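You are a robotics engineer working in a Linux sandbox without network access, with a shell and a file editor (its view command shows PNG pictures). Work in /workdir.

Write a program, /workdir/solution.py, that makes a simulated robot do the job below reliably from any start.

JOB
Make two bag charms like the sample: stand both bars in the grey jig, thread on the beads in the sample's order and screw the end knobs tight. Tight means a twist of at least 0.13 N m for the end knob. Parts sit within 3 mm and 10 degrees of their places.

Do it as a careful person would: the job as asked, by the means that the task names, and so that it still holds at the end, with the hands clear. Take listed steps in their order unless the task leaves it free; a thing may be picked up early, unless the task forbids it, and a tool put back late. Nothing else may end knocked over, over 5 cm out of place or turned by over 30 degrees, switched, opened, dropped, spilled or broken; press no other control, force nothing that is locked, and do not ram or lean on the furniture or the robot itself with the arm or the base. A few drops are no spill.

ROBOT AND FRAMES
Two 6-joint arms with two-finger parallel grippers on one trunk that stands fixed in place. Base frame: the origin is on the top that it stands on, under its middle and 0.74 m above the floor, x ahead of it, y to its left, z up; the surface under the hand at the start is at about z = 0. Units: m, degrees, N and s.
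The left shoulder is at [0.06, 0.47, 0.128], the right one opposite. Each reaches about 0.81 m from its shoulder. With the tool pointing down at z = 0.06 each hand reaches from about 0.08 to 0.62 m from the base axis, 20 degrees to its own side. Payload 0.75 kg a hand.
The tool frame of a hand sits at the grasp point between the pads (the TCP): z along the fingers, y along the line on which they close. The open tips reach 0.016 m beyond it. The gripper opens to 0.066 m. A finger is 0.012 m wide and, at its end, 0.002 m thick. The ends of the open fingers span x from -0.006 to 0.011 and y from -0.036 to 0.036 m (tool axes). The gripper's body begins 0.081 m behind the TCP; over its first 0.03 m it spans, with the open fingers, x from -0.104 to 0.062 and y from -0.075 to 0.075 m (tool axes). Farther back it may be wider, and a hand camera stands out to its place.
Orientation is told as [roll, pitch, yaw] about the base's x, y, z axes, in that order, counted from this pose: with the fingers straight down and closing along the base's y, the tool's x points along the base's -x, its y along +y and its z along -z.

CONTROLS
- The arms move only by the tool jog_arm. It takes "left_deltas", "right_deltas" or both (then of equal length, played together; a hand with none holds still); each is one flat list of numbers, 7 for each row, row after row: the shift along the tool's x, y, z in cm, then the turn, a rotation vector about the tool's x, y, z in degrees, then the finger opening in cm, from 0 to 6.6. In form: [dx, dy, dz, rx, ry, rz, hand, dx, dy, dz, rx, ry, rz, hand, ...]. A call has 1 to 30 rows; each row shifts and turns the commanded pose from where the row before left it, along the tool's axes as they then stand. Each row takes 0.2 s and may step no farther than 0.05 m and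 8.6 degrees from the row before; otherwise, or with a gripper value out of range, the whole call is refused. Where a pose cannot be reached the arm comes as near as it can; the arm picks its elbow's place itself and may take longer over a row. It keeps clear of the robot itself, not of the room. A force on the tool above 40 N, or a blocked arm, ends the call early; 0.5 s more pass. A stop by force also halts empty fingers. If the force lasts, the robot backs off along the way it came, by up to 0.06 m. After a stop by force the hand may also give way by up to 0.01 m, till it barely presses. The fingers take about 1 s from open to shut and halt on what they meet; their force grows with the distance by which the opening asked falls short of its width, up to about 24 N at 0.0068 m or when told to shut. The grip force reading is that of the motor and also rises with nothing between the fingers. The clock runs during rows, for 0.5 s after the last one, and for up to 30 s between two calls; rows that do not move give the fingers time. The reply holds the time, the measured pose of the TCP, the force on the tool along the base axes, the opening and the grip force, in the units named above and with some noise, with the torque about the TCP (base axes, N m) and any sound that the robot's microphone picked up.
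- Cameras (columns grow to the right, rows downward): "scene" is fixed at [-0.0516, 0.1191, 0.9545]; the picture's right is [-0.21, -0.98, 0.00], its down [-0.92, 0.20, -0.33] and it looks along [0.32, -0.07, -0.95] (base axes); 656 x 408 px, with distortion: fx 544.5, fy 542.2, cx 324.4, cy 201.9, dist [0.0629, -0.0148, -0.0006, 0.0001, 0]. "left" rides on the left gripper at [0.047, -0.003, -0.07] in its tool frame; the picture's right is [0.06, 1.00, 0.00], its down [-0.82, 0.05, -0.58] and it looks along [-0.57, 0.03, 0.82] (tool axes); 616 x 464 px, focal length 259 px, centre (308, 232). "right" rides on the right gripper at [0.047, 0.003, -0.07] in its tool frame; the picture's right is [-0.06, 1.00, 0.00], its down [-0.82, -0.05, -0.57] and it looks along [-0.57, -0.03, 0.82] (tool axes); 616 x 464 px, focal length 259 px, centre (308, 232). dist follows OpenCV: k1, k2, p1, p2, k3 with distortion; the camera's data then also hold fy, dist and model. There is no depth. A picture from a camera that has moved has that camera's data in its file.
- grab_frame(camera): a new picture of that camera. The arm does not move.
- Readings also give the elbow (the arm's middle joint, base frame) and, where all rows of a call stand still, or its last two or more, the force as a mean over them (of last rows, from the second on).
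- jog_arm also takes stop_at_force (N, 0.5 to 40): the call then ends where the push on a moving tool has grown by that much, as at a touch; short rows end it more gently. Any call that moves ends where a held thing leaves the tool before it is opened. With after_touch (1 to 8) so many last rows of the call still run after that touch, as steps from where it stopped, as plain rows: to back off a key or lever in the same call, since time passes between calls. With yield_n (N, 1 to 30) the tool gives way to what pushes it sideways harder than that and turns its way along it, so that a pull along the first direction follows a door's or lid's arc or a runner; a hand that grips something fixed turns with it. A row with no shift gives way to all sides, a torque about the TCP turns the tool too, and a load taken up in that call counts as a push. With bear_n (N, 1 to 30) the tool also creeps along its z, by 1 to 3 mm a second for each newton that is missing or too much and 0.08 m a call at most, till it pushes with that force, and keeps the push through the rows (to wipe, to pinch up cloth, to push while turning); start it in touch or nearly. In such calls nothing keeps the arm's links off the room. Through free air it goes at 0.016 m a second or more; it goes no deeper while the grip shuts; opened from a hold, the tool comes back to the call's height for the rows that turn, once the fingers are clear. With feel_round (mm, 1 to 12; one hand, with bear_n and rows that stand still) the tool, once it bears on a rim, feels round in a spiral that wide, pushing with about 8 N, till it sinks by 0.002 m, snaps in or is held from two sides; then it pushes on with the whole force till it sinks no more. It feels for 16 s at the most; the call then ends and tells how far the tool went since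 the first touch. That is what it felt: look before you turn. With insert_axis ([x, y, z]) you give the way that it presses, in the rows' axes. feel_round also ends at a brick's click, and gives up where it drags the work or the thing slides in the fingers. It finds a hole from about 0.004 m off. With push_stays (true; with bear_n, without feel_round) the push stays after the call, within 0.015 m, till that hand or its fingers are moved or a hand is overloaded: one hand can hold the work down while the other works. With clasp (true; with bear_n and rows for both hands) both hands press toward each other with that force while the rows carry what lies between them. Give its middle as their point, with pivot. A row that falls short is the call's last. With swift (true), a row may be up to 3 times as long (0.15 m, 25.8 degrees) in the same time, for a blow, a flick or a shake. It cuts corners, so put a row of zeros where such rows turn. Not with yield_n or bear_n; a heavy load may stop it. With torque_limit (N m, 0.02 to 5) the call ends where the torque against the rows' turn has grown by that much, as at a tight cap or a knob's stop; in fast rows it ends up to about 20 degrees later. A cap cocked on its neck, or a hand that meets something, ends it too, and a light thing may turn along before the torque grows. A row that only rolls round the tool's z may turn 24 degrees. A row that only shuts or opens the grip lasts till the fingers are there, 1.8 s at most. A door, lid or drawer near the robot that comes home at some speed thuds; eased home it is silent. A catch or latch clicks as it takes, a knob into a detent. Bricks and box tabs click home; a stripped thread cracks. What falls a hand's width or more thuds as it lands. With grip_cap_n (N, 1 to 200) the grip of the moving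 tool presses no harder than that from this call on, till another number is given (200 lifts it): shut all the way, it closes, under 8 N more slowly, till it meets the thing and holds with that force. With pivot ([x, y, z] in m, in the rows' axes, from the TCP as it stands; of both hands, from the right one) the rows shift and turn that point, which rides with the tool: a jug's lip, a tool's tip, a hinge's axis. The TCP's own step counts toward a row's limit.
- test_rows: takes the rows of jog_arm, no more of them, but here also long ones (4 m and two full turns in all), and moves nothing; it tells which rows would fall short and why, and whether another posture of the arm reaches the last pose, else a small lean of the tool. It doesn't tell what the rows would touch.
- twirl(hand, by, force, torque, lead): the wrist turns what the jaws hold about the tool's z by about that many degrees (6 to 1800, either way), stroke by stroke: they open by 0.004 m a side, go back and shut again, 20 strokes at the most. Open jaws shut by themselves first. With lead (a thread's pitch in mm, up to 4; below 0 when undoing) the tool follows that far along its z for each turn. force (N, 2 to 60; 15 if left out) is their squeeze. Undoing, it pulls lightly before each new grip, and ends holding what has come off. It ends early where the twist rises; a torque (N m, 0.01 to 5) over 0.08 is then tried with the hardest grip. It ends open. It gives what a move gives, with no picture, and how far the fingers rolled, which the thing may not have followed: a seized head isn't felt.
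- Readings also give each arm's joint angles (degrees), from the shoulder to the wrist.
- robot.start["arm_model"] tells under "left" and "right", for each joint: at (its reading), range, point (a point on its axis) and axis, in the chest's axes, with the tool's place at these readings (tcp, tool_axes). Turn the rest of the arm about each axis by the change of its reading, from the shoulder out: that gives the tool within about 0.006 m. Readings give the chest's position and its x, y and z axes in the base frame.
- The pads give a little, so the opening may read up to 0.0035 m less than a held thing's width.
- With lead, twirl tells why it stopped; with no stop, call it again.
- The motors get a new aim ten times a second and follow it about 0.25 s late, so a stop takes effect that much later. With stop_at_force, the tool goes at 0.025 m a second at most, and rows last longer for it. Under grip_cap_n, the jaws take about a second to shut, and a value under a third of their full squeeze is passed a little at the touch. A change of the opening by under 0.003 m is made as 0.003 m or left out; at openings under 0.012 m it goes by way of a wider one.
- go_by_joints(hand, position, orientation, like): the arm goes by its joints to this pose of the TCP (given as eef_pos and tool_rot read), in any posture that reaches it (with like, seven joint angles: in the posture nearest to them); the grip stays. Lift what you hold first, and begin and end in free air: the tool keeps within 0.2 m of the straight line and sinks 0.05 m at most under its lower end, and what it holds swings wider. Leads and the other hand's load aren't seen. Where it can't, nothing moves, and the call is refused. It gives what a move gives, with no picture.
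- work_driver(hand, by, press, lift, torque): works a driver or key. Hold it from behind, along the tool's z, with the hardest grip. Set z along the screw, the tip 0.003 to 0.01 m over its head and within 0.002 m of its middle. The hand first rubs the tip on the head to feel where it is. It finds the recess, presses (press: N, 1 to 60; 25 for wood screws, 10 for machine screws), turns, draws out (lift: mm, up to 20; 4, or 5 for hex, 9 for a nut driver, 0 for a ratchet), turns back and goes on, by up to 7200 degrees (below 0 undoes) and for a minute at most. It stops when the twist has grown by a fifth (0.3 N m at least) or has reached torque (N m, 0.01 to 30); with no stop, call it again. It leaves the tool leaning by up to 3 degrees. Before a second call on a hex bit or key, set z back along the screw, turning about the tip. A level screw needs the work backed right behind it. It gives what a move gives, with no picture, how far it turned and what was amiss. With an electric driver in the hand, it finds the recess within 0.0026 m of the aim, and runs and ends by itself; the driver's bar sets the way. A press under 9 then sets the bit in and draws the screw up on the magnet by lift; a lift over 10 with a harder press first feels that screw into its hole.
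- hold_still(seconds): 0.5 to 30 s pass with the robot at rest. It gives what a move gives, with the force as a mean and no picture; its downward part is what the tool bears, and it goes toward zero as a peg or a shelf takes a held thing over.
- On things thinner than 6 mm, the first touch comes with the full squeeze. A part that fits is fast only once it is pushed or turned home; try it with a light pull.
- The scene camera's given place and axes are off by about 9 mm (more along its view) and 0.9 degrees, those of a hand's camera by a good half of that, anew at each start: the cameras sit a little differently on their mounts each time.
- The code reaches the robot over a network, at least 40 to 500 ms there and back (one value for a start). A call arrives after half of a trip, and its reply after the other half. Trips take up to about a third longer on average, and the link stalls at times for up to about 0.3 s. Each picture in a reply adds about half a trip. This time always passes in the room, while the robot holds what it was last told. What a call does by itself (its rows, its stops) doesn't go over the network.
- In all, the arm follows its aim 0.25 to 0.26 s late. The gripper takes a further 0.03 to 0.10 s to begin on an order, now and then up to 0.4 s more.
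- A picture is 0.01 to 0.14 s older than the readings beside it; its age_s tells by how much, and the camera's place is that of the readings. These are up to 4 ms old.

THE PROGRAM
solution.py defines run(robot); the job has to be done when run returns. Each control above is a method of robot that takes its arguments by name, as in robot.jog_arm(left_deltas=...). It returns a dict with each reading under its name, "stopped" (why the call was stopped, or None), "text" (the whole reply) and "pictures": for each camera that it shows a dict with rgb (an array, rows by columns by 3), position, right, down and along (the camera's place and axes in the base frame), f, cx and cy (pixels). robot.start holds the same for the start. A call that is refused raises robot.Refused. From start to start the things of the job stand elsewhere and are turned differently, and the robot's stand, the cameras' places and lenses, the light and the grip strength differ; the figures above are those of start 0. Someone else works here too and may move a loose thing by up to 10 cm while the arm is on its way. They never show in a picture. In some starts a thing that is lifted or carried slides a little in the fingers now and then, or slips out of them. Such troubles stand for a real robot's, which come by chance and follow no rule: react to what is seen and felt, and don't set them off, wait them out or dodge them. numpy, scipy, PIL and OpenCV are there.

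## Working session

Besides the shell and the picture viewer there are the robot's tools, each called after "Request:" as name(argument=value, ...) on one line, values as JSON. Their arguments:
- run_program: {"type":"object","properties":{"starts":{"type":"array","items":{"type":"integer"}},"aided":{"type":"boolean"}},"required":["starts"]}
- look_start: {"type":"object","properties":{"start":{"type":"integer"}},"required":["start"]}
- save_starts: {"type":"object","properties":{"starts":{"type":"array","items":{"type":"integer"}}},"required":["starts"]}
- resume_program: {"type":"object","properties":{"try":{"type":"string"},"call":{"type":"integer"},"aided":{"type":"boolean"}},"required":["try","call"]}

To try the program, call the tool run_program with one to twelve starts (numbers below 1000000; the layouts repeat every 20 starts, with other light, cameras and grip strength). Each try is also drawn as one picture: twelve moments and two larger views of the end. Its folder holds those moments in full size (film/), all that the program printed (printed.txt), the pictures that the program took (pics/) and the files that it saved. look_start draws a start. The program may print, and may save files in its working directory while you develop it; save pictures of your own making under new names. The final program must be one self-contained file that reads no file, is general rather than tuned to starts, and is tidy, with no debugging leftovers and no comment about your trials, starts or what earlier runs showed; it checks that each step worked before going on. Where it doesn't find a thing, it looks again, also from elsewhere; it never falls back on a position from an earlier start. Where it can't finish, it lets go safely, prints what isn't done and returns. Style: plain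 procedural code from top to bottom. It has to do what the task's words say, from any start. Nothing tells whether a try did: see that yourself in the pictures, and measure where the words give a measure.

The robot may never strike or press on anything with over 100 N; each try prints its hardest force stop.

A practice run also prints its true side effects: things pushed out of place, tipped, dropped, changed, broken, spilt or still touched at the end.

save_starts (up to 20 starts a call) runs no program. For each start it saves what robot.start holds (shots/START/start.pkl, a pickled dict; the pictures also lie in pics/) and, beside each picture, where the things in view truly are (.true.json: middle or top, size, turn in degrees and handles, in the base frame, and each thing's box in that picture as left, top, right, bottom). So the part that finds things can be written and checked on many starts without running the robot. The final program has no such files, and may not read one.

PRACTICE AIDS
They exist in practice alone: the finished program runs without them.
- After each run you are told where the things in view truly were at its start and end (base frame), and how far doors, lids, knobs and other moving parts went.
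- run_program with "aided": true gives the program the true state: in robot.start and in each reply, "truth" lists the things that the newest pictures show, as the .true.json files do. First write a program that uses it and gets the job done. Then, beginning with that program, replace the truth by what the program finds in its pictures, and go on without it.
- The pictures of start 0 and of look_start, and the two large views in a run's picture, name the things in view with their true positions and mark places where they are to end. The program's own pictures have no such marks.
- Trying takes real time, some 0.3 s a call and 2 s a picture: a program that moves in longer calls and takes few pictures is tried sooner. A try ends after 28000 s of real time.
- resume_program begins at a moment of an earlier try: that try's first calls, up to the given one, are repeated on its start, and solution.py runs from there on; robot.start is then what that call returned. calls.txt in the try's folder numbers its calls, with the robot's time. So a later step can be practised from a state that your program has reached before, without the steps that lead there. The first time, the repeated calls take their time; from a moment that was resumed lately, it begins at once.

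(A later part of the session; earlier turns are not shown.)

View /workdir/v/end_check.png

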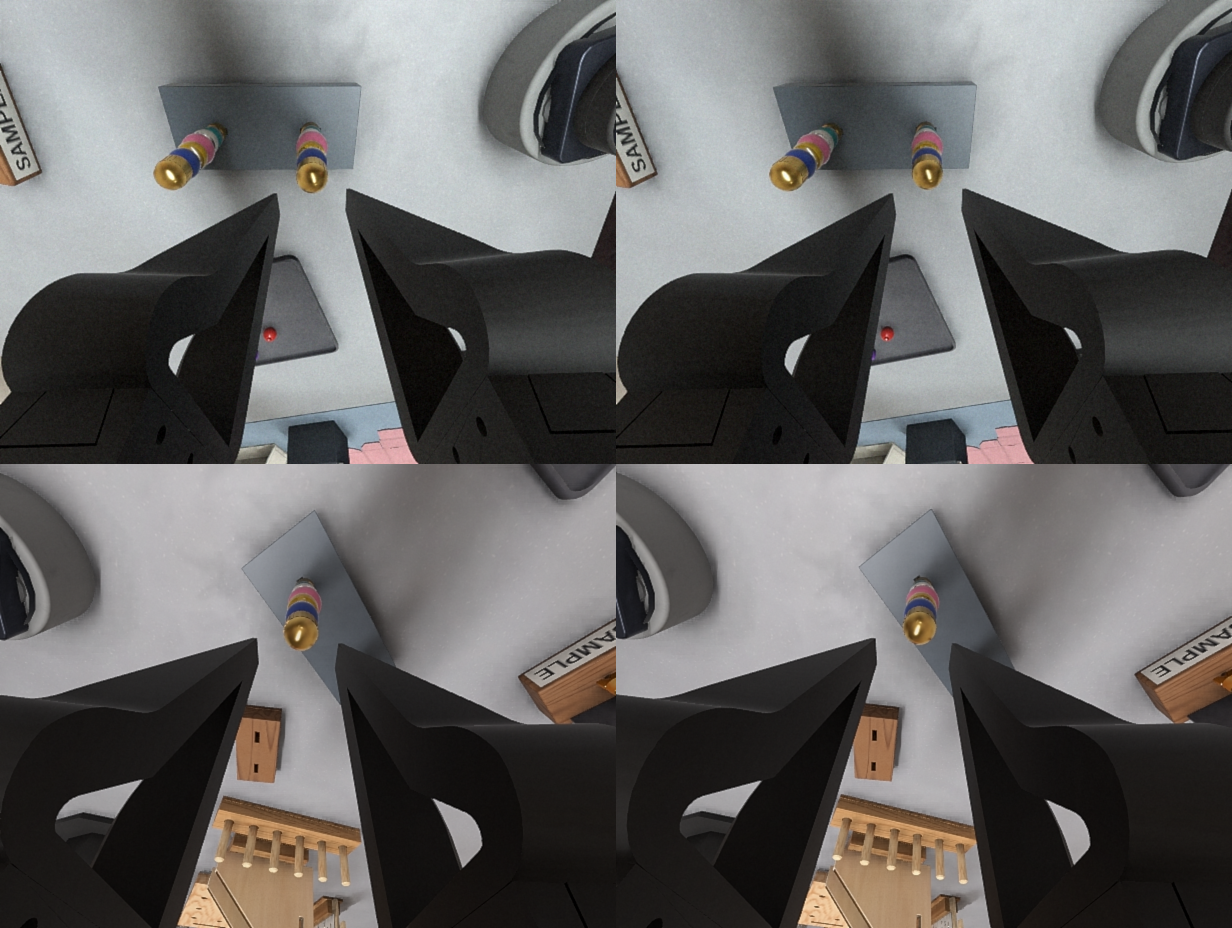

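```bash
cd /workdir && sed -n 1,520p solution.py
```

```text
"""Make two bag charms like the sample.

The right hand stands the bars in the jig and screws on the knobs; the left hand threads the beads.
Both arms are first calibrated by looking at the jig, and every thing is measured with the hand's
own camera just before it is taken or put in place. A bead or knob that falls is sought and set upright.
Poses are 4 x 4 matrices, in metres and radians.
"""
from types import SimpleNamespace

import cv2
import numpy as np
from scipy import ndimage
from scipy.optimize import least_squares
from scipy.spatial.transform import Rotation

MM = 0.001
DEG = np.pi / 180
UP = np.array([0.0, 0.0, 1.0])
TOOL_DOWN = np.diag([-1.0, 1.0, -1.0])

# The hand. Its opening reads no less than LEAST_ON_... while it holds such a thing.
# To get at a fallen part, the boxes round it may overlap other things by SQUEEZE.
JOINTS = [0, 1, 3, 4, 5, 6]
OPEN = 66 * MM
FINGERTIP, PAD_WIDTH = 16 * MM, 13 * MM
WRIST, SQUEEZE = 200 * MM, 4.5 * MM
ROW_LIMITS = np.array([49 * MM, 8.4 * DEG])
LEAST_ON_A_BAR, LEAST_ON_A_BEAD = 0.4 * MM, 9 * MM

# The table. Nothing on it is as high as SKY.
BEADS_ON_A_BAR = 5
SKY = 0.185
LEANS = np.radians([0, 12, -12, 24, -24, 35, -35, 40])
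WORK_MIDDLE, WORK_HALF_WIDTH = np.array([0.25, -0.04, 0.0]), 0.44

# The blocks, each with places in its own frame, which lies in the middle of its top.
JIG_SIZE = np.array([140, 60, 24]) * MM
SLOT_SIZE = np.array([14.9, 4.8]) * MM
SLOT_PLACES = (-35 * MM, 35 * MM)
HOLDER_SIZE = np.array([100, 45, 22]) * MM
HOLDER_PLACES = (-25 * MM, 25 * MM)
SAMPLE_SIZE = np.array([60, 90, 26]) * MM
PLATE_SIZE = np.array([6, 70, 150]) * MM
PLATE_PLACE = 24 * MM
SAMPLE_STACK = np.array([-6, 0, 24]) * MM
TRAY_FLOOR, TRAY_RIM = 4 * MM, 11 * MM

# A bar's frame lies in the middle of its collar's underside, with x along the tab's width.
COLLAR_HEIGHT, SHAFT_RADIUS, BAR_HEIGHT = 9 * MM, 2 * MM, 82 * MM
BAR_GRIP, BAR_OPENING = 41 * MM, 24 * MM

# Each kind of round thing: its radius, its height, the radius of its flat ends and its hue.
# Let go at a tilt of less than TOPPLING, it comes to stand on its end.
KINDS = {
    "teal": (7.3 * MM, 14 * MM, 5.6 * MM, 175),
    "white": (8.05 * MM, 10 * MM, 6.5 * MM, None),
    "pink": (9.7 * MM, 16 * MM, 5.7 * MM, 338),
    "yellow": (8.05 * MM, 10 * MM, 6.5 * MM, 48),
    "blue": (8.35 * MM, 13 * MM, 5.3 * MM, 228),
    "red": (9.7 * MM, 16 * MM, 5.7 * MM, 1),
    "purple": (7.3 * MM, 14 * MM, 5.6 * MM, 272),
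    "knob": (7.55 * MM, 16 * MM, 7.55 * MM, 37),
}
BEADS = [kind for kind in KINDS if kind != "knob"]
BORE_RADIUS, COUNTERSINK, TOPPLING = 2.5 * MM, 1.3 * MM, 37 * DEG
KNOB_PROFILE = np.array([[6.6, -8], [7.6, -7], [7.6, 2], [6.9, 4.4], [4.3, 6.7], [0, 8]]) * MM
THREAD_START, THREAD_PITCH, THREAD_TURNS = 5.7 * MM, 0.7 * MM, 6
SCREWING_OPENING = 38 * MM
SNUG, TIGHT = 0.1, 0.13


class Trouble(Exception):
    """A step has not worked."""


class Dropped(Trouble):
    """A held thing has left the fingers."""


class Hopeless(Trouble):
    """Trying again would not help."""


# ---------------------------------------------------------------- geometry

def pose(position=(0, 0, 0), axes=None):
    result = np.eye(4)
    result[:3, 3] = position
    if axes is not None:
        result[:3, :3] = axes
    return result


def rotation(vector):
    return cv2.Rodrigues(np.asarray(vector, float))[0]


def rotation_vector(axes):
    return Rotation.from_matrix(axes).as_rotvec()


def nudge(six):
    """The pose of a small shift (first three numbers) and turn (last three)."""
    return pose(six[:3], rotation(six[3:]))


def difference(start, end):
    """The shift and turn that lead from one pose to another, in the axes of the first."""
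    step = inverse(start) @ end
    return np.r_[step[:3, 3], rotation_vector(step[:3, :3])]


def inverse(frame):
    return pose(-frame[:3, :3].T @ frame[:3, 3], frame[:3, :3].T)


def apply(frame, points):
    return np.asarray(points) @ frame[:3, :3].T + frame[:3, 3]


def shifted(frame, shift):
    return pose(frame[:3, 3] + shift, frame[:3, :3])


def unit(vectors):
    return vectors / np.maximum(np.linalg.norm(vectors, axis=-1, keepdims=True), 1e-12)


def flat_pose(x, y, yaw, z=0.0):
    return pose([x, y, z], rotation(UP * yaw))


def level(frame, height):
    return flat_pose(frame[0, 3], frame[1, 3], heading(frame[:3, 0]), height)


def heading(vector):
    return np.arctan2(vector[1], vector[0])


def wrap(angle):
    return (angle + np.pi) % (2 * np.pi) - np.pi


def tool_axes(yaw, lean=0.0):
    """Tool axes with the camera looking towards yaw and the fingers leaning that way by lean."""
    return rotation(UP * yaw) @ rotation([0, -lean, 0]) @ TOOL_DOWN


def true_axes(columns):
    u, _, v = np.linalg.svd(np.array(columns, float).T)
    return u @ v


# ---------------------------------------------------------------- arm model

def read_pose(reply, name):
    turn = Rotation.from_euler("xyz", reply[name + "_tool_rot"], degrees=True)
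    return pose(reply[name + "_eef_pos"], turn.as_matrix() @ TOOL_DOWN)


def told_camera(picture):
    return pose(picture["position"], true_axes([picture[key] for key in ("right", "down", "along")]))


def make_arm(robot, name, room):
    start = robot.start
    model = start["arm_model"][name]
    chest = np.array(start["chest position"])
    arm = SimpleNamespace(robot=robot, name=name, side=1 if name == "left" else -1, whites=[])
    arm.room, arm.room_floor = room, SKY - 0.02
    arm.zero = np.radians(model["at"])[JOINTS]
    arm.limits = np.radians(model["range"])[JOINTS]
    arm.points = np.array(model["point"])[JOINTS] + chest
    arm.axes = unit(np.array(model["axis"])[JOINTS])
    arm.home = pose(model["tcp"] + chest, true_axes(model["tool_axes"]))
    arm.told_mount = inverse(read_pose(start, name)) @ told_camera(start["pictures"][name])
    arm.mount, arm.told_shift = arm.told_mount, np.zeros(3)
    arm.offsets = np.zeros(6)
    arm.base = np.eye(4)
    arm.lead = np.zeros(6)
    arm.grip, arm.holding, arm.source = OPEN, None, None
    take_readings(arm, start)
    return arm


def forward(arm, joints):
    """The tool's pose and its Jacobian at these joint angles, by the robot's own model."""
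    frame = np.eye(4)
    axes, points = [], []
    for axis, point, angle in zip(arm.axes, arm.points, joints - arm.zero):
        axes.append(frame[:3, :3] @ axis)
        points.append(apply(frame, point))
        turn = rotation(axis * angle)
        frame = frame @ pose(point - turn @ point, turn)
    tool = frame @ arm.home
    return tool, np.vstack([np.cross(axes, tool[:3, 3] - np.array(points)).T, np.transpose(axes)])


def solve_joints(arm, goal, joints):
    """Joint angles near the given ones at which the robot's own model reaches the goal, or None."""
    for _ in range(30):
        tool, jacobian = forward(arm, joints)
        miss = np.r_[goal[:3, 3] - tool[:3, 3], rotation_vector(goal[:3, :3] @ tool[:3, :3].T)]
        if np.abs(miss).max() < 1e-5:
            return joints
        step = np.linalg.solve(jacobian.T @ jacobian + 1e-6 * np.eye(6), jacobian.T @ miss)
        joints = joints + step * min(1.0, 0.4 / np.abs(step).max())
    return None


def take_readings(arm, reply):
    coarse = np.radians(reply[arm.name + "_joint angles"])[JOINTS]
    fine = solve_joints(arm, read_pose(reply, arm.name), coarse)
    arm.joints = coarse if fine is None else fine
    arm.width = reply[arm.name + "_grip_width"]
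    arm.force = np.array(reply.get(arm.name + "_mean force", reply[arm.name + "_force"]))


def tool_pose(arm, joints=None):
    """Where the tool truly is, by the calibration."""
    return arm.base @ forward(arm, (arm.joints if joints is None else joints) + arm.offsets)[0]


def solve_true(arm, goal, joints):
    found = solve_joints(arm, inverse(arm.base) @ goal, joints + arm.offsets)
    return None if found is None else found - arm.offsets


def joints_for(arm, goal, spare=0.0):
    """The joint readings at which the tool truly has this pose, or None unless it is in reach with this to spare."""
    wrist = apply(inverse(arm.base) @ goal, [0, 0, -WRIST]) - arm.points[1]
    if not 0.14 + spare < np.linalg.norm(wrist) < 0.602 - spare:
        return None
    roll = arm.side * wrap(heading(goal[:3, 1]) - np.pi / 2 - heading(wrist))
    joints = solve_true(arm, goal, np.array([-arm.side * heading(wrist), 15 * DEG, 80 * DEG, 0, 75 * DEG, roll]))
    if joints is None:
        return None
    joints[5] = wrap(joints[5])
    margins = np.r_[joints - arm.limits[:, 0], arm.limits[:, 1] - joints,
                    joints[4] - 11 * DEG, 79 * DEG - abs(joints[3])]
    return joints if margins.min() > 2.5 * DEG + spare / WRIST else None


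# ---------------------------------------------------------------- moving

def name_of(kind):
    return f"{kind} bead" if kind in BEADS else kind


def control(arm, name, **arguments):
    """Use one of the robot's controls, and make sure that the hand still has what it held."""
    reply = getattr(arm.robot, name)(**arguments)
    take_readings(arm, reply)
    if arm.holding and reply["stopped"]:
        take_readings(arm, arm.robot.hold_still(seconds=0.5))
    if arm.holding and arm.width < (LEAST_ON_A_BAR if arm.holding == "bar" else LEAST_ON_A_BEAD):
        lost, arm.holding, arm.lead = arm.holding, None, np.zeros(6)
        raise Dropped(f"a {name_of(lost)} has slipped out of the {arm.name} hand")
    return reply


def send_rows(arm, steps, **options):
    rows = [np.r_[step[:3] * 100, step[3:] / DEG, arm.grip * 100] for step in steps]
    return control(arm, "jog_arm", **{arm.name + "_deltas": np.ravel(rows).tolist()}, **options)


def friction_band(joints):
    """How far the command must lead each joint before it moves; for the shoulder this grows with the reach."""
    return np.radians([0.1, 0.55, 0.4, 0.22, 0.25, 0.08]) + [0, 0.008 * joints[1], 0, 0, 0, 0]


def send_aims(arm, aims, last_lead):
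    """Take the commanded pose through these joint angles, and keep track of how far it leads the arm."""
    before, steps = arm.joints, []
    for start, end in zip([arm.joints + arm.lead] + aims, aims):
        for count in range(1, 100):
            frames = [forward(arm, joints)[0] for joints in np.linspace(start, end, count + 1)]
            parts = np.array([difference(*pair) for pair in zip(frames, frames[1:])])
            if np.all(np.linalg.norm(parts.reshape(-1, 2, 3), axis=2) < ROW_LIMITS):
                break
        steps.extend(parts)
    for first in range(0, len(steps), 30):
        if send_rows(arm, steps[first:first + 30])["stopped"]:
            arm.lead = np.zeros(6)
            return False
    dragged = (arm.joints - before) * np.sign(last_lead) > 0.3 * DEG
    band = friction_band(arm.joints)
    left_over = np.clip(aims[-1] - arm.joints, -1.3 * band, 1.3 * band)
    arm.lead = np.where(dragged & (np.abs(last_lead) > 0.9 * band), last_lead, left_over)
    return True


def line_path(arm, start, goal, step):
    """Joint angles that carry the tool along a straight line, while it turns as the joints allow."""
    ends = [tool_pose(arm, start), tool_pose(arm, goal)]
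    turning = [tool_pose(arm, start + (goal - start) * share) for share in np.linspace(0, 1, 5)]
    turn = max(np.linalg.norm(difference(*pair)[3:]) for pair in zip(turning, turning[1:])) * 4
    count = int(1.3 * max(np.linalg.norm(ends[1][:3, 3] - ends[0][:3, 3]) / step, turn / (7 * DEG))) + 1
    path = []
    for share in np.arange(1, count + 1) / count:
        share -= 0.3 * np.sin(2 * np.pi * share) / (2 * np.pi)
        joints = start + (goal - start) * share
        frame = pose(ends[0][:3, 3] * (1 - share) + ends[1][:3, 3] * share, tool_pose(arm, joints)[:3, :3])
        straight = solve_true(arm, frame, joints)
        path.append(joints if straight is None else straight)
    return path


def move(arm, *goals):
    """Move the tool through these poses. The command leads each joint by its friction band."""
    joints, lead, aims = arm.joints, arm.lead, []
    for goal in goals:
        target = joints_for(arm, goal)
        if target is None:
            raise Trouble(f"the {arm.name} hand cannot reach {np.round(goal[:3, 3], 3)}")
        for point in line_path(arm, joints, target, 42 * MM):
            change = point - joints
            share = np.minimum(np.abs(change) / (0.1 * DEG), 1)
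            lead = lead + (np.sign(change) * friction_band(point) - lead) * share
            joints = point
            aims.append(joints + lead)
    return send_aims(arm, aims, lead)


def miss_of(arm, goal):
    return tool_pose(arm)[:3, 3] - goal[:3, 3]


def settle(arm, goal, tolerance, tries):
    for _ in range(tries):
        if np.linalg.norm(miss_of(arm, goal) * [1, 1, 0.5]) < tolerance or not move(arm, goal):
            break


def relax(arm):
    """Take the strain off the joints, so that the arm does not creep."""
    send_aims(arm, [arm.joints], np.zeros(6))


def set_grip(arm, opening):
    arm.grip, arm.holding = opening, None
    send_rows(arm, [np.zeros(6)])


# ---------------------------------------------------------------- keeping clear

def hand_boxes(opening, overhang=0.0):
    """Boxes in the tool's frame that hold the fingers, a thing that juts out of them, the body and the camera."""
    depths = np.array([0, 10, 22, 36, 52, 72, 97]) * MM
    boxes = []
    for near, far in zip(depths, depths[1:]):
        side = min(opening / 2 + 2 * MM + 0.48 * far, 75 * MM)
        boxes.append([[-6 * MM - 0.38 * far, -side, FINGERTIP - far], [9 * MM + 0.15 * far, side, FINGERTIP - near]])
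    boxes.append([[-8 * MM, -8 * MM, 0], [8 * MM + overhang / 2, 8 * MM, FINGERTIP + overhang]])
    boxes.append([[-0.104, -0.075, -0.2], [0.062, 0.075, -0.081]])
    boxes.append([[0.045, -0.023, -0.09], [0.066, 0.023, -0.058]])
    boxes.append([[0.03, -0.023, -0.102], [0.078, 0.023, -0.07]])
    return np.array(boxes)


def lowest_point(frame, boxes):
    return frame[2, 3] + np.minimum(boxes[:, 0] * frame[2, :3], boxes[:, 1] * frame[2, :3]).sum(axis=1).min()


def clearance(frame, boxes, points):
    """How far the hand is from the nearest of these points; below zero, how deep it is in them."""
    near = points[np.linalg.norm(points - frame[:3, 3], axis=1) < 0.22]
    local = apply(inverse(frame), near)[:, None]
    outside = np.maximum(boxes[:, 0] - local, local - boxes[:, 1])
    gaps = np.linalg.norm(np.maximum(outside, 0), axis=2) + np.minimum(outside.max(axis=2), 0)
    return gaps.min(initial=0.1)


def obstacles(room, *left_out):
    return np.vstack([np.zeros((0, 3))] + [points for name, points in room.items() if name not in left_out])


def block_points(frame, size, middle=(0, 0)):
    """Points all over a block that stands on the table."""
    spans = [np.linspace(-side / 2, side / 2, int(side / 0.012) + 2) for side in size]
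    points = np.stack(np.meshgrid(*spans), axis=-1).reshape(-1, 3) + [*middle, size[2] / 2 - frame[2, 3]]
    return apply(frame, points)


def post_points(place, radius, top):
    heights = np.arange(top, 0, -0.01)
    ring = radius * np.array([[np.cos(angle), np.sin(angle)] for angle in np.arange(6) * np.pi / 3])
    return np.array([[*(place[:2] + offset), height] for offset in ring for height in heights])


def raised(arm, frame, height):
    """The pose at this height over the given one, or nearer to the shoulder where that is out of reach."""
    inward = unit((arm.points[1] - frame[:3, 3]) * [1, 1, 0])
    for pull in np.arange(0, 0.2, 0.015):
        higher = shifted(frame, UP * max(height - frame[2, 3], 0) + inward * pull)
        if joints_for(arm, higher) is not None:
            return higher
    return None


def lift(arm, rise):
    """Raise the hand by this much."""
    frame = tool_pose(arm)
    goal = raised(arm, frame, frame[2, 3] + rise)
    if goal is None:
        send_rows(arm, [np.r_[frame[2, :3] * rise / 5, 0, 0, 0]] * 5)
    else:
        move(arm, goal)


def step_through(arm, goal_at, heights):
    """Move through the poses at these heights, coming to rest and aiming anew at each."""
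    for height in heights:
        move(arm, goal_at(height))


def travel(arm, goal, overhang=0.0):
    """Go up, across and down to the goal, as low as the things on the way allow."""
    boxes = hand_boxes(max(arm.grip, arm.width), overhang)
    points = obstacles(arm.room)
    start = tool_pose(arm)
    best = None
    for height in [max(start[2, 3], goal[2, 3]), 0.1, 0.135, 0.17, 0.205, 0.24, 0.28]:
        if height < max(start[2, 3], goal[2, 3]):
            continue
        stops = [raised(arm, start, height), raised(arm, goal, height)]
        if any(stop is None for stop in stops):
            continue
        way = [tool_pose(arm, joints) for joints in line_path(arm, *(joints_for(arm, stop) for stop in stops), 0.02)]
        room = min(min(clearance(frame, boxes, points), lowest_point(frame, boxes) - arm.room_floor) for frame in way)
        if best is None or room > best[0]:
            best = room, stops
        if room > 15 * MM:
            break
    stops = [] if best is None else [stop for stop, end in zip(best[1], (start, goal))
                                     if np.linalg.norm(stop[:3, 3] - end[:3, 3]) > 5 * MM]
    if not move(arm, *stops, goal):
        raise Trouble(f"the {arm.name} hand was stopped on its way")


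def park(arm):
    travel(arm, pose([0.32, arm.side * 0.4, 0.29], tool_axes(0)))


def choose(arm, options, opening, *left_out, spare=8 * MM, overlap=0.0):
    """The option whose poses are all in reach and that costs least, counting tight places and a stretched arm.

    The boxes round the hand are a little larger than it is, so some overlap with a thing may be allowed.
    """
    boxes, points = hand_boxes(opening), obstacles(arm.room, *left_out)
    best, least = None, np.inf
    for option in sorted(options, key=lambda option: option.cost):
        if option.cost > least:
            break
        room = min(min(clearance(frame, boxes, points), lowest_point(frame, boxes[-3:]) - 8 * MM)
                   for frame in option.poses)
        cost = option.cost + (max(0.0, 14 * MM - room) / (6 * MM)) ** 2
        if room > -overlap and cost < least:
            joints = [joints_for(arm, frame, spare) for frame in option.poses]
            if all(angles is not None for angles in joints):
                cost += max(0.0, 32 * DEG - min(angles[2] for angles in joints)) / (15 * DEG)
                if cost < least:
                    best, least = option, cost
    if best is not None:
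        best.cost = least
    return best


def cheapest(plans):
    return min((plan for plan in plans if plan is not None), key=lambda plan: plan.cost, default=None)


def yaws_from(arm, place):
    """All headings for the hand over this place, each with its turn away from straight outward."""
    outward = heading(place - arm.points[1])
    return [(outward + turn, abs(turn)) for turn in np.arange(-165, 166, 15) * DEG]


# ---------------------------------------------------------------- measuring in pictures

def look(arm):
    return make_view(arm, arm.robot.grab_frame(camera=arm.name)["pictures"][arm.name])


def table_colour(rgb):
    colours = rgb[::4, ::4].reshape(-1, 3)
    grey = colours.mean(axis=1)
    bright = (grey > np.percentile(grey, 60)) & (colours.max(axis=1) <= max(250, np.percentile(colours, 70)))
    return np.median(colours[bright] / grey[bright, None], axis=0) * np.median(grey[bright])


def make_view(arm, picture):
    """A picture with its camera. Colours are scaled so that the table is white, with the value 1."""
    view = SimpleNamespace(arm=arm, focal=picture["f"], grip=arm.width)
    view.centre = np.array([picture["cx"], picture["cy"]]) - 0.5
    rgb = np.asarray(picture["rgb"], np.float32)
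    if len(arm.whites) < 12:
        arm.whites.append(table_colour(rgb))
    view.rgb = cv2.GaussianBlur(rgb / np.median(arm.whites, axis=0), (0, 0), 0.7)
    view.grey = view.rgb.mean(axis=2)
    view.warmth = view.rgb[..., 0] - view.rgb[..., 2]
    view.told, view.read = told_camera(picture), arm.joints
    place_view(view)
    view.free = beside_fingers(view)
    return view


def beside_fingers(view):
    """A mask of the pixels that the fingers do not hide."""
    corners = np.array([[7.5, 0, 16], [7.5, 3, 16], [-6, 0, 16], [-6, 3, 16], [13, 3, -34], [15, 50, -34],
                        [-30, 5, -52], [0, 8, -75], [20, 60, -70]]) * MM + [0, view.grip / 2, 0]
    mask = np.ones(view.grey.shape, np.float32)
    for side in (-1, 1):
        pixels = project(view, apply(view.tool, corners * [1, side, 1]))
        cv2.fillConvexPoly(mask, cv2.convexHull(np.round(pixels).astype(np.int32)), 0)
    return cv2.erode(mask, np.ones((7, 7), np.uint8))


def place_view(view):
```

```bash
cd /workdir && grep -n "^def " solution.py | tr '\n' ';' | cut -c1-7000; echo; wc -l src/*
```

```text
86:def pose(position=(0, 0, 0), axes=None):;94:def rotation(vector):;98:def rotation_vector(axes):;102:def nudge(six):;107:def difference(start, end):;113:def inverse(frame):;117:def apply(frame, points):;121:def shifted(frame, shift):;125:def unit(vectors):;129:def flat_pose(x, y, yaw, z=0.0):;133:def level(frame, height):;137:def heading(vector):;141:def wrap(angle):;145:def tool_axes(yaw, lean=0.0):;150:def true_axes(columns):;157:def read_pose(reply, name):;162:def told_camera(picture):;166:def make_arm(robot, name, room):;187:def forward(arm, joints):;200:def solve_joints(arm, goal, joints):;212:def take_readings(arm, reply):;220:def tool_pose(arm, joints=None):;225:def solve_true(arm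, goal, joints):;230:def joints_for(arm, goal, spare=0.0):;247:def name_of(kind):;251:def control(arm, name, **arguments):;263:def send_rows(arm, steps, **options):;268:def friction_band(joints):;273:def send_aims(arm, aims, last_lead):;294:def line_path(arm, start, goal, step):;310:def move(arm, *goals):;326:def miss_of(arm, goal):;330:def settle(arm, goal, tolerance, tries):;336:def relax(arm):;341:def set_grip(arm, opening):;348:def hand_boxes(opening, overhang=0.0):;362:def lowest_point(frame, boxes):;366:def clearance(frame, boxes, points):;375:def obstacles(room, *left_out):;379:def block_points(frame, size, middle=(0, 0)):;386:def post_points(place, radius, top):;392:def raised(arm, frame, height):;402:def lift(arm, rise):;412:def step_through(arm, goal_at, heights):;418:def travel(arm, goal, overhang=0.0):;442:def park(arm):;446:def choose(arm, options, opening, *left_out, spare=8 * MM, overlap=0.0):;470:def cheapest(plans):;474:def yaws_from(arm, place):;482:def look(arm):;486:def table_colour(rgb):;493:def make_view(arm, picture):;509:def beside_fingers(view):;520:def place_view(view):;529:def project(view, points):;534:def sight_lines(view, pixels):;539:def on_level(view, pixels, height):;545:def sample(image, pixels):;552:def in_picture(view, pixels, margin=0):;557:def find_edges(image, pixels, normals, reach, least, share):;574:def fit_outline(view, image, outline, guess, spread, reaches, least, share, in_hand=False):;605:def edge_scores(view, outline, frame, shifts):;614:def edge_normals(view, frame, points, outward):;620:def outline_slopes(view, frame, points, normals):;629:def straight_edge(eye, start, end, inside, step):;639:def rectangle(eye, middle, size, step, hole=False):;646:def round_outline(eye, profile, count=40):;660:def circle(eye, radius, height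, count=16):;668:def joined(outlines):;674:def warm_mask(view):;678:def block_guesses(view, mask, size):;692:def fit_jig(view, guess, spread, reaches, slots=SLOT_PLACES):;699:def find_jig(view, spread, slots=SLOT_PLACES):;710:def fit_block(view, size, guess, spread, reaches):;716:def wooden_blocks(view, size):;724:def find_holder(view):;729:def refit_holder(view, holder):;738:def find_sample(view):;753:def bar_shows(view, slot, lowest):;762:def collar_shows(view, slot):;769:def goldness(view):;774:def tip_outline(eye):;784:def measure_tip(view, tip):;797:def hue_of(colours):;802:def coloured(colours):;806:def looks_like(colours, kind, tolerance=14):;812:def kind_of(colours, yellow_from):;824:def read_stack(view, foot, count):;835:def side_share(view, foot, kind):;846:def round_patches(view, mask):;866:def mask_of(view, kind):;874:def things_in(view, jig, sought):;895:def apart(place, things, distance):;899:def profile_of(kind):;912:def outline_of(kind):;923:def fit_round(view, kind, guess, shifts, spread):;936:def grid(first, first_reach, second, second_reach, step=0.6 * MM):;944:def camera_on(arm, point, axes, distance, sight=(-0.25, 0, 0.97)):;949:def look_from_above(arm, place):;964:def search(arm, finder, near):;974:def locate(arm, finder, near, what):;983:def calibration_poses(arm, jig, count, generator):;1006:def match_readings(arm, views):;1019:def sighting(view, fit):;1026:def sighting_miss(arm, item, jig):;1031:def fit_arm(arm, sightings, jig, jig_doubt):;1052:def calibrate(arm, jig=None):;1080:def update_room(job):;1099:def holder_slot(job, k):;1103:def jig_slot(job, k):;1107:def open_slots(job):;1111:def other_woodwork(views, known):;1130:def note_things(job, view):;1149:def forget(job, thing):;1154:def read_sample(job):;1180:def survey(job):;1206:def jig_in_place(job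, view):;1219:def facing_like(frame, earlier):;1224:def find_jig_again(job, arm):;1233:def turn_from_outward(arm, frame):;1237:def find_holder_again(job, arm):;1242:def standing_plan(job, arm, held, spare=8 * MM):;1252:def drawing_plan(job, arm):;1274:def take_bar(job, arm):;1313:def stand_bar(job, arm, gripped):;1342:def check_bar(job, arm, k):;1357:def seat_bar(arm, over_slot):;1371:def move_bar(job):;1378:def rest_of(thing):;1384:def grasp_of(thing, yaw, lean):;1393:def opening_for(kind):;1397:def grasp_plan(arm, thing, leans, overlap):;1408:def sight_to(view, place):;1414:def crossing(sights, height):;1420:def measure_thing(view, thing, reach, sights):;1436:def pick_up(job, plan):;1462:def close_on(job, arm, view, plan):;1479:def measure_held(view, held):;1499:def close_views(arm, place):;1517:def match_attitude(view, kind, frame):;1530:def measure_attitude(views, thing):;1545:def ledges_near(views, place):;1563:def tilt_of(kind, axis):;1568:def turning_plan(arm, thing):;1581:def setting_plan(arm, turning):;1605:def set_down(arm, turning):;1617:def set_upright(job, arm, thing):;1641:def fetch(job, k, kind):;1683:def tip_of(job, k):;1687:def over_tip(tip, kind, held, yaw, rise):;1692:def plain_grip(lean=0.0):;1696:def threading_plan(job, arm, k, kind, held, spare=8 * MM):;1705:def leans_at_bar(job, arm, k, kind):;1711:def look_at_bar(job, arm, k, kind, held, rise):;1727:def slide_on(arm, goal, deepest):;1741:def set_on_bar(job, arm, k, held):;1763:def load_bar(job, k, kind):;1775:def stack_top(job, k, count):;1780:def check_standing(job, k, view):;1789:def thread_bead(job, k, kind):;1804:def knob_depth(charm):;1809:def knob_on_bar(job, arm, k):;1822:def roll(arm, angle, row=20 * DEG, lead=0.0, **options):;1831:def wrist_angle(arm):;1836:def around_knob(arm, tip, rise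):;1841:def stroke(arm, charm, tip, middle, angle, row, **options):;1862:def tighten(arm, charm, tip):;1882:def screw_down(arm, charm, tip):;1892:def screw_knob(job, k):;1911:def bring_out(job, arm):;1919:def clear_hand(arm):;1938:def persist(job, step, *arguments):;1950:def prepare_left(job):;1962:def make_charms(job):;1976:def report(job):;1984:def run(robot):;

  242 src/a_base.py
  101 src/b_motion.py
  136 src/b_motion2.py
  192 src/c_vision.py
  271 src/d_things.py
  137 src/e_calib.py
  157 src/f_room.py
  152 src/g_bars.py
  126 src/h_pick.py
  188 src/h_right.py
  239 src/i_thread.py
   94 src/j_job.py
 2035 total
```

```bash
cd /workdir && sed -n 1236,1380p solution.py
```

```text
def find_holder_again(job, arm):
    job.holder = facing_like(locate(arm, find_holder, job.holder[:3, 3], "the bar holder"), job.holder)
    update_room(job)


def standing_plan(job, arm, held, spare=8 * MM):
    """The best way to stand a bar that is held like this in the farthest free slot, or None."""
    k = max((k for k, charm in enumerate(job.charms) if not charm.standing),
            key=lambda k: np.linalg.norm(jig_slot(job, k)[:3, 3] - arm.points[1]))
    goals = {turn: jig_slot(job, k) @ flat_pose(0, 0, turn) @ inverse(held) for turn in (0, np.pi)}
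    options = [SimpleNamespace(cost=0.2 * turn_from_outward(arm, goal), poses=[goal, shifted(goal, UP * 0.06)],
                               k=k, turn=turn) for turn, goal in goals.items()]
    return choose(arm, options, BAR_OPENING, "jig", spare=spare)


def drawing_plan(job, arm):
    """The best grip on a bar in the holder with which the hand also reaches the jig, or None.

    An upright hand whose pads lie along the tab is the most exact; a leaning one reaches farther.
    """
    grips = []
    for turn in np.arange(0, 360, 30) * DEG:
        for lean in np.array([0, 15, 30]) * DEG:
            for higher in (0, 1):
                grip = pose(UP * (BAR_GRIP + higher * 14 * MM), tool_axes(turn, lean))
                onward = standing_plan(job, arm, inverse(grip))
                if onward is not None:
                    grips.append((grip, onward.cost + 2 * higher + 4 * abs(np.sin(turn)) + 12 * lean))
    plans = []
    for k in np.flatnonzero(job.in_holder):
        options = [SimpleNamespace(cost=cost + 0.2 * turn_from_outward(arm, holder_slot(job, k) @ grip), k=k, grip=grip,
                                   poses=[holder_slot(job, k) @ shifted(grip, UP * rise) for rise in (0, 0.06)])
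                   for grip, cost in grips]
        plans.append(choose(arm, options, BAR_OPENING, ("waiting", k), "holder"))
    return cheapest(plans)


def take_bar(job, arm):
    """Draw a bar out of the holder. Gives its pose in the tool's frame."""
    if not any(job.in_holder):
        job.in_holder = [True, True]
    pick = drawing_plan(job, arm)
    if pick is None:
        find_holder_again(job, arm)
        find_jig_again(job, arm)
        raise Trouble("the hand cannot bring a bar from the holder to the jig")

    def over_bar(rise):
        return holder_slot(job, pick.k) @ shifted(pick.grip, UP * rise)

    arm.grip = BAR_OPENING
    travel(arm, raised(arm, over_bar(0), HOLDER_SIZE[2] + 120 * MM))
    for rise in (22 * MM, 5 * MM):
        view = look(arm)
        fit = refit_holder(view, job.holder)
        if fit.score < 0.7:
            find_holder_again(job, arm)
            raise Trouble("the bar holder has moved")
        job.holder = level(fit.pose, fit.pose[2, 3])
        move(arm, over_bar(rise))
    move(arm, over_bar(0))
    settle(arm, over_bar(0), 1.2 * MM, 4)
    relax(arm)
    set_grip(arm, 0)
    if not LEAST_ON_A_BAR < arm.width < 6 * MM:
        job.in_holder[pick.k] = bar_shows(view, holder_slot(job, pick.k), 15 * MM)
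        raise Trouble("the fingers have not closed on a bar")
    held = inverse(tool_pose(arm)) @ holder_slot(job, pick.k)
    held[1, 3] = 0
    arm.holding, arm.source = "bar", tool_pose(arm)
    job.in_holder[pick.k] = False
    update_room(job)
    step_through(arm, lambda rise: shifted(arm.source, UP * rise), (8 * MM, 20 * MM, 50 * MM))
    return held


def stand_bar(job, arm, gripped):
    """Put the held bar into a free slot of the jig. If it does not go in, it may lie farther along the pads."""
    for along in np.array([0, 0, 3.5, -3.5, 0, 6, -6]) * MM:
        held = gripped @ pose(np.cross(gripped[1, :3], UP) * along)
        put = standing_plan(job, arm, held) or standing_plan(job, arm, held, 2 * MM)
        if put is None:
            raise Trouble("the jig's slot is out of reach")

        def over_slot(rise):
            return jig_slot(job, put.k) @ flat_pose(0, 0, put.turn, rise) @ inverse(held)

        travel(arm, over_slot(60 * MM), 45 * MM)
        if not jig_in_place(job, look(arm)):
            find_jig_again(job, arm)
            continue
        step_through(arm, over_slot, (35 * MM, 26 * MM))
        jig_in_place(job, look(arm))
        if seat_bar(arm, over_slot):
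            break
        lift(arm, 25 * MM)
    else:
        raise Trouble("a bar does not go into its slot")
    relax(arm)
    set_grip(arm, BAR_OPENING)
    move(arm, over_slot(10 * MM))
    lift(arm, 0.14 - tool_pose(arm)[2, 3])
    check_bar(job, arm, put.k)


def check_bar(job, arm, k):
    """Give up unless the bar is seen to stand in its slot, from here or else from higher up."""
    job.charms[k].standing = True
    update_room(job)
    for again in (False, True):
        if again:
            find_jig_again(job, arm)
        view = look(arm)
        jig_in_place(job, view)
        if bar_shows(view, jig_slot(job, k), 15 * MM) and collar_shows(view, jig_slot(job, k)):
            return
    job.charms[k].standing = False
    raise Hopeless("a bar does not stand in the jig")


def seat_bar(arm, over_slot):
    """Lower the bar's tab into the slot, feeling round for it if it lands on the rim. Tells whether it is in."""
    try:
        step_through(arm, over_slot, np.array([22, 19, 17, 14, 11]) * MM)
        if miss_of(arm, over_slot(0))[2] > 13.5 * MM:
            send_rows(arm, [np.zeros(6)] * 3, bear_n=4, feel_round=3, insert_axis=(-tool_pose(arm)[2, :3]).tolist())
            arm.lead = np.zeros(6)
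        else:
            step_through(arm, over_slot, (5 * MM, -1 * MM))
    except Dropped:
        return True
    return miss_of(arm, over_slot(0))[2] < 7 * MM


def move_bar(job):
    arm = bring_out(job, job.right)
    stand_bar(job, arm, take_bar(job, arm))


# ---------------------------------------------------------------- taking a bead or a knob

def rest_of(thing):
    """How high a thing's middle is over what it lies on."""
    axis = thing.pose[:3, 2]
```

```bash
cd /workdir && sed -n 1636,1994p solution.py
```

```text
    return False


# ---------------------------------------------------------------- fetching

def fetch(job, k, kind):
    """Take a thing of this kind with an arm that can bring it to this bar. Gives its pose in the tool's frame."""
    arms = [job.right, job.left] if kind == "knob" else [job.left, job.right]
    near, given_up = np.array([0.28, arms[0].side * 0.2, 0]), []

    def best_plan():
        things = [thing for thing in job.loose if thing.kind == kind and apart(thing.pose[:3, 3], given_up, 10 * MM)]
        for arm in arms if things else []:
            leans = leans_at_bar(job, arm, k, kind)
            plan = cheapest(grasp_plan(arm, thing, leans, SQUEEZE * (kind in job.astray)) for thing in things)
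            if plan is not None:
                return plan
        return None

    def plan_after(view):
        note_things(job, view)
        return best_plan()

    plan = best_plan()
    for _ in range(6):
        for arm in arms:
            if plan is None:
                bring_out(job, arm)
                arm.grip = OPEN
                plan = search(arm, plan_after, near)
        if plan is None:
            raise Trouble(f"no {name_of(kind)} is to be seen within reach")
        arm, thing = bring_out(job, plan.arm), plan.thing
        if kind in job.astray:
            upright = set_upright(job, arm, thing)
            plan = grasp_plan(arm, thing, leans_at_bar(job, arm, k, kind), SQUEEZE) if upright else None
            given_up += [thing] if plan is None else []
        held = None if plan is None else pick_up(job, plan)
        if held is not None:
            return held
        forget(job, thing)
        near, plan = thing.pose[:3, 3], None
    raise Trouble(f"a {name_of(kind)} cannot be picked up")


# ---------------------------------------------------------------- threading

def tip_of(job, k):
    return apply(jig_slot(job, k), [0, 0, BAR_HEIGHT])


def over_tip(tip, kind, held, yaw, rise):
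    """The tool's pose at which the held thing is upright, with its underside so far above the bar's tip."""
    return pose(tip + UP * (KINDS[kind][1] / 2 + rise), rotation(UP * yaw)) @ inverse(held)


def plain_grip(lean=0.0):
    return pose([0, 0, 11 * MM], tool_axes(0, lean).T)


def threading_plan(job, arm, k, kind, held, spare=8 * MM):
    """The best heading for the hand at the bar, or None."""
    tip = tip_of(job, k)
    options = [SimpleNamespace(cost=0.3 * off, yaw=yaw,
                               poses=[over_tip(tip, kind, held, yaw, rise) for rise in (32 * MM, -24 * MM)])
               for yaw, off in yaws_from(arm, tip)]
    return choose(arm, options, 30 * MM, ("charm", k), "jig", spare=spare)


def leans_at_bar(job, arm, k, kind):
    """The leans of the hand at which it can bring a thing to this bar, each with its cost."""
    plans = {lean: threading_plan(job, arm, k, kind, plain_grip(lean)) for lean in LEANS}
    return {lean: plan.cost + 5 * abs(lean) for lean, plan in plans.items() if plan is not None}


def look_at_bar(job, arm, k, kind, held, rise):
    """Hover over the bar and measure the jig from there. Gives the picture and the hand's heading."""
    for _ in range(3):
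        plan = threading_plan(job, arm, k, kind, held) or threading_plan(job, arm, k, kind, held, 3 * MM)
        if plan is None:
            raise Trouble("a bar is out of reach")
        hover = over_tip(tip_of(job, k) + rotation(UP * plan.yaw) @ [2 * MM, 0, 0], kind, held, plan.yaw, rise)
        travel(arm, hover, 5 * MM)
        settle(arm, hover, 2 * MM, 2)
        view = look(arm)
        if jig_in_place(job, view):
            return view, plan.yaw
        find_jig_again(job, arm)
    raise Trouble("the jig cannot be measured")


def slide_on(arm, goal, deepest):
    """Lower the held thing in short steps until something bears it. Gives its depth under the bar's tip."""
    free, width = 3.5, arm.width
    for rise in np.array([19, 12, 8, 5, 2.5, 0, -2.5, -5, -8, -12, -19]) * MM:
        if rise < -deepest or miss_of(arm, goal(rise))[2] < 1.5 * MM:
            continue
        move(arm, goal(rise))
        if rise > 6 * MM:
            free = max(free, arm.force[2])
        elif arm.force[2] > free + 3.5 or arm.width < width - 0.6 * MM or miss_of(arm, goal(rise))[2] > 6.5 * MM:
            break
    return -miss_of(arm, goal(0))[2]


def set_on_bar(job, arm, k, held):
    """Lower the held thing over the bar's tip, let go of it and lift the hand."""
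    kind = arm.holding
    deepest, enough = (9 * MM, 3.2 * MM) if kind == "knob" else (20 * MM, 10 * MM)
    for ahead, aside in [(0, 0), (0, 0), (-1.6, 0), (1.4, 0), (-0.8, 1.3), (-0.8, -1.3), (-3, 0), (0, 0), (2.2, 0)]:
        view, yaw = look_at_bar(job, arm, k, kind, held, 30 * MM)
        held = measure_held(view, held)
        tip = measure_tip(view, tip_of(job, k))
        aim = tip + rotation(UP * yaw) @ [ahead * MM, aside * MM, 0]
        depth = slide_on(arm, lambda rise: over_tip(aim, kind, held, yaw, rise), deepest)
        if depth > enough:
            relax(arm)
            set_grip(arm, opening_for(kind))
            lift(arm, deepest + 25 * MM)
            return
        jammed = depth > 4 * MM and arm.force[2] > 8
        lift(arm, 15 * MM + max(depth, 0))
        if jammed:
            raise Trouble(f"a {name_of(kind)} sits askew in the fingers")
    raise Trouble(f"a {name_of(kind)} does not go onto its bar")


def load_bar(job, k, kind):
    """Bring a part to the bar, unless one was let go there and has not been looked at yet."""
    charm = job.charms[k]
    if charm.last_grip is None:
        held = fetch(job, k, kind)
        try:
            set_on_bar(job, job.working, k, held)
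        except Dropped:
            clear_hand(job.working)
        charm.last_grip = held


def stack_top(job, k, count):
    """The point on which the next bead lies, after so many have been threaded."""
    return apply(jig_slot(job, k), UP * (COLLAR_HEIGHT + sum(KINDS[bead][1] for bead in job.charms[k].beads[:count])))


def check_standing(job, k, view):
    """Give up unless the picture shows the bar or one of its coloured beads in place."""
    charm = job.charms[k]
    shares = [side_share(view, stack_top(job, k, n), kind) for n, kind in enumerate(charm.beads) if kind != "white"]
    if max(shares, default=0) < 0.3 and not bar_shows(view, jig_slot(job, k), 50 * MM):
        charm.standing = False
        raise Hopeless("a bar no longer stands in the jig")


def thread_bead(job, k, kind):
    load_bar(job, k, kind)
    charm = job.charms[k]
    view, _ = look_at_bar(job, job.working, k, kind, charm.last_grip, 26 * MM)
    charm.last_grip = None
    foot = stack_top(job, k, len(charm.beads))
    if side_share(view, foot, kind) < 0.45:
        check_standing(job, k, view)
        raise Trouble(f"a {kind} bead has not got onto its bar")
    charm.beads.append(kind)
    job.astray.remove(kind)


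# ---------------------------------------------------------------- screwing

def knob_depth(charm):
    """How far the knob's underside is below the bar's tip."""
    return THREAD_START + min(charm.turned / (2 * np.pi), THREAD_TURNS) * THREAD_PITCH


def knob_on_bar(job, arm, k):
    """Look for a knob on this bar. Gives the place of the tip inside it, or None."""
    arm.grip = opening_for("knob")
    view, _ = look_at_bar(job, arm, k, "knob", plain_grip(), 26 * MM)
    rise = UP * (KINDS["knob"][1] / 2 - knob_depth(job.charms[k]))
    fit = fit_round(view, "knob", pose(tip_of(job, k) + rise), grid(np.eye(3)[0], 6 * MM, np.eye(3)[1], 6 * MM),
                    np.r_[3 * MM, 3 * MM, 0.3 * MM, [0.01 * DEG] * 3])
    if fit.score > 0.15 and fit.colour > 0.55:
        return fit.pose[:3, 3] - rise
    check_standing(job, k, view)
    return None


def roll(arm, angle, row=20 * DEG, lead=0.0, **options):
    count = int(np.ceil(abs(angle) / row - 0.01)) or 1
    step = np.array([0, 0, lead / (2 * np.pi), 0, 0, 1]) * angle / count
    reply = send_rows(arm, [step] * count, **options)
    if reply["stopped"]:
        arm.lead = np.zeros(6)
    return reply


def wrist_angle(arm):
    """The angle of the last joint, counted in the sense in which a knob is screwed on."""
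    return -arm.side * arm.joints[5]


def around_knob(arm, tip, rise):
    """The upright pose round the knob, with the hand's heading as it is."""
    return over_tip(tip, "knob", plain_grip(), heading(tool_pose(arm)[:3, 1]) - np.pi / 2, rise)


def stroke(arm, charm, tip, middle, angle, row, **options):
    """Take the knob anew, press it down a little and turn it, with the wrist passing this middle angle halfway.

    Gives the twist at the end, and whether the stroke was cut short.
    """
    roll(arm, middle - angle / 2 - wrist_angle(arm))
    goal = around_knob(arm, tip, -knob_depth(charm))
    settle(arm, goal, 1.3 * MM, 8)
    set_grip(arm, 0)
    if arm.width < LEAST_ON_A_BEAD:
        raise Trouble("the fingers have not closed on the knob")
    move(arm, shifted(tool_pose(arm), -UP * 2 * MM))
    start = wrist_angle(arm)
    reply = roll(arm, angle, row, THREAD_PITCH, **options)
    charm.turned += wrist_angle(arm) - start
    twist = reply[arm.name + "_torque"][2] if arm.width > LEAST_ON_A_BEAD else 0.0
    relax(arm)
    set_grip(arm, SCREWING_OPENING)
    return twist, bool(reply["stopped"])


def tighten(arm, charm, tip):
    """Turn the knob on in short strokes. Tells whether it ends tight.

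    Quick strokes, which twist hardest, take turns with slow ones, which give the beads time to settle.
    A pad that slips pushes the knob aside, so each stroke grips it from another side, which centres it again.
    """
    twists = []
    for count in range(31):
        middle = wrap(count * 144 * DEG) / 2
        if count % 2:
            stroke(arm, charm, tip, middle, 28 * DEG, DEG)
            continue
        twists.append(stroke(arm, charm, tip, middle, 23 * DEG, 23 * DEG)[0])
        if len(twists) >= 3 and max(twists[-3:]) < SNUG:
            break
        if len(twists) >= 7 and np.mean(twists[-4:]) >= SNUG and twists[-1] >= TIGHT:
            return True
    return False


def screw_down(arm, charm, tip):
    """Spin the knob down in long strokes until it resists, and tighten it."""
    step_through(arm, lambda rise: around_knob(arm, tip, rise - knob_depth(charm)), (12 * MM, 0))
    for _ in range(18):
        twist, cut_short = stroke(arm, charm, tip, 0, 220 * DEG, 15 * DEG, torque_limit=SNUG)
        if (cut_short or twist >= SNUG) and tighten(arm, charm, tip):
            return
    raise Trouble("a knob does not get tight")


def screw_knob(job, k):
    load_bar(job, k, "knob")
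    charm = job.charms[k]
    upright = threading_plan(job, job.right, k, "knob", plain_grip())
    arm = bring_out(job, job.left if upright is None else job.right)
    tip = knob_on_bar(job, arm, k)
    if tip is None:
        charm.last_grip, charm.turned = None, 0.0
        raise Trouble("a knob has not stayed on its bar")
    screw_down(arm, charm, tip)
    lift(arm, 35 * MM)
    if knob_on_bar(job, arm, k) is None:
        raise Trouble("a knob is not to be seen on its bar")
    charm.tight = True
    job.astray.remove("knob")


# ---------------------------------------------------------------- the job

def bring_out(job, arm):
    """Give this arm the table to itself."""
    if job.working is not arm:
        park(job.working)
        job.working = arm
    return arm


def clear_hand(arm):
    """Put what the hand holds back where it came from, open the fingers and lift them clear."""
    def over_source(rise):
        return shifted(arm.source, UP * rise)

    if arm.holding:
        try:
            travel(arm, over_source(50 * MM), 45 * MM)
            step_through(arm, over_source, (35 * MM, 26 * MM))
            if arm.holding == "bar":
                seat_bar(arm, over_source)
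            else:
                step_through(arm, over_source, np.array([14, 8, 1]) * MM)
        except Trouble as trouble:
            print(f"While putting a part back: {trouble}.")
    set_grip(arm, max(arm.grip, 30 * MM))
    lift(arm, max(0.16 - tool_pose(arm)[2, 3], 0.01))


def persist(job, step, *arguments):
    """Try a step until it has worked, but not for ever."""
    for tries_left in reversed(range(6)):
        try:
            return step(job, *arguments)
        except Trouble as trouble:
            clear_hand(job.working)
            if not tries_left or isinstance(trouble, Hopeless):
                raise
            print(f"Trying again, as {trouble}.")


def prepare_left(job):
    """Calibrate the left arm, and find the beads with it."""
    arm = bring_out(job, job.left)
    job.jig, views = calibrate(arm, job.jig)
    arm.room_floor = 0.02
    update_room(job)
    for view in views:
        note_things(job, view)
    beads = [thing.pose[:3, 3] for thing in job.loose if thing.kind != "knob"]
    note_things(job, look_from_above(arm, np.median(beads, axis=0) if beads else np.array([0.28, 0.2])))


def make_charms(job):
    bring_out(job, job.right)
    survey(job)
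    order = persist(job, read_sample)
    prepare_left(job)
    for _ in job.charms:
        persist(job, move_bar)
    for k in range(2):
        for kind in order:
            persist(job, thread_bead, k, kind)
    for k in range(2):
        persist(job, screw_knob, k)


def report(job):
    for number, charm in enumerate(job.charms, 1):
        undone = [words for words, done in (("its bar does not stand in the jig", charm.standing),
                                            ("it lacks beads", len(charm.beads) == BEADS_ON_A_BAR),
                                            ("it has no tight knob", charm.tight)) if not done]
        print(f"Charm {number} is " + ("not done: " + ", ".join(undone) if undone else "done") + ".")


def run(robot):
    job = SimpleNamespace(room={}, loose=[], astray=[], ledges=np.zeros((0, 3)), in_holder=[True, True])
    job.left, job.right = make_arm(robot, "left", job.room), make_arm(robot, "right", job.room)
    job.charms = [SimpleNamespace(standing=False, beads=[], last_grip=None, turned=0.0, tight=False) for _ in range(2)]
    job.working = job.left
    for stage in (make_charms, lambda job: clear_hand(job.working), lambda job: park(job.working)):
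        try:
            stage(job)
        except (Trouble, robot.Refused) as trouble:
            print(f"Stopped, as {trouble}.")
    report(job)
```

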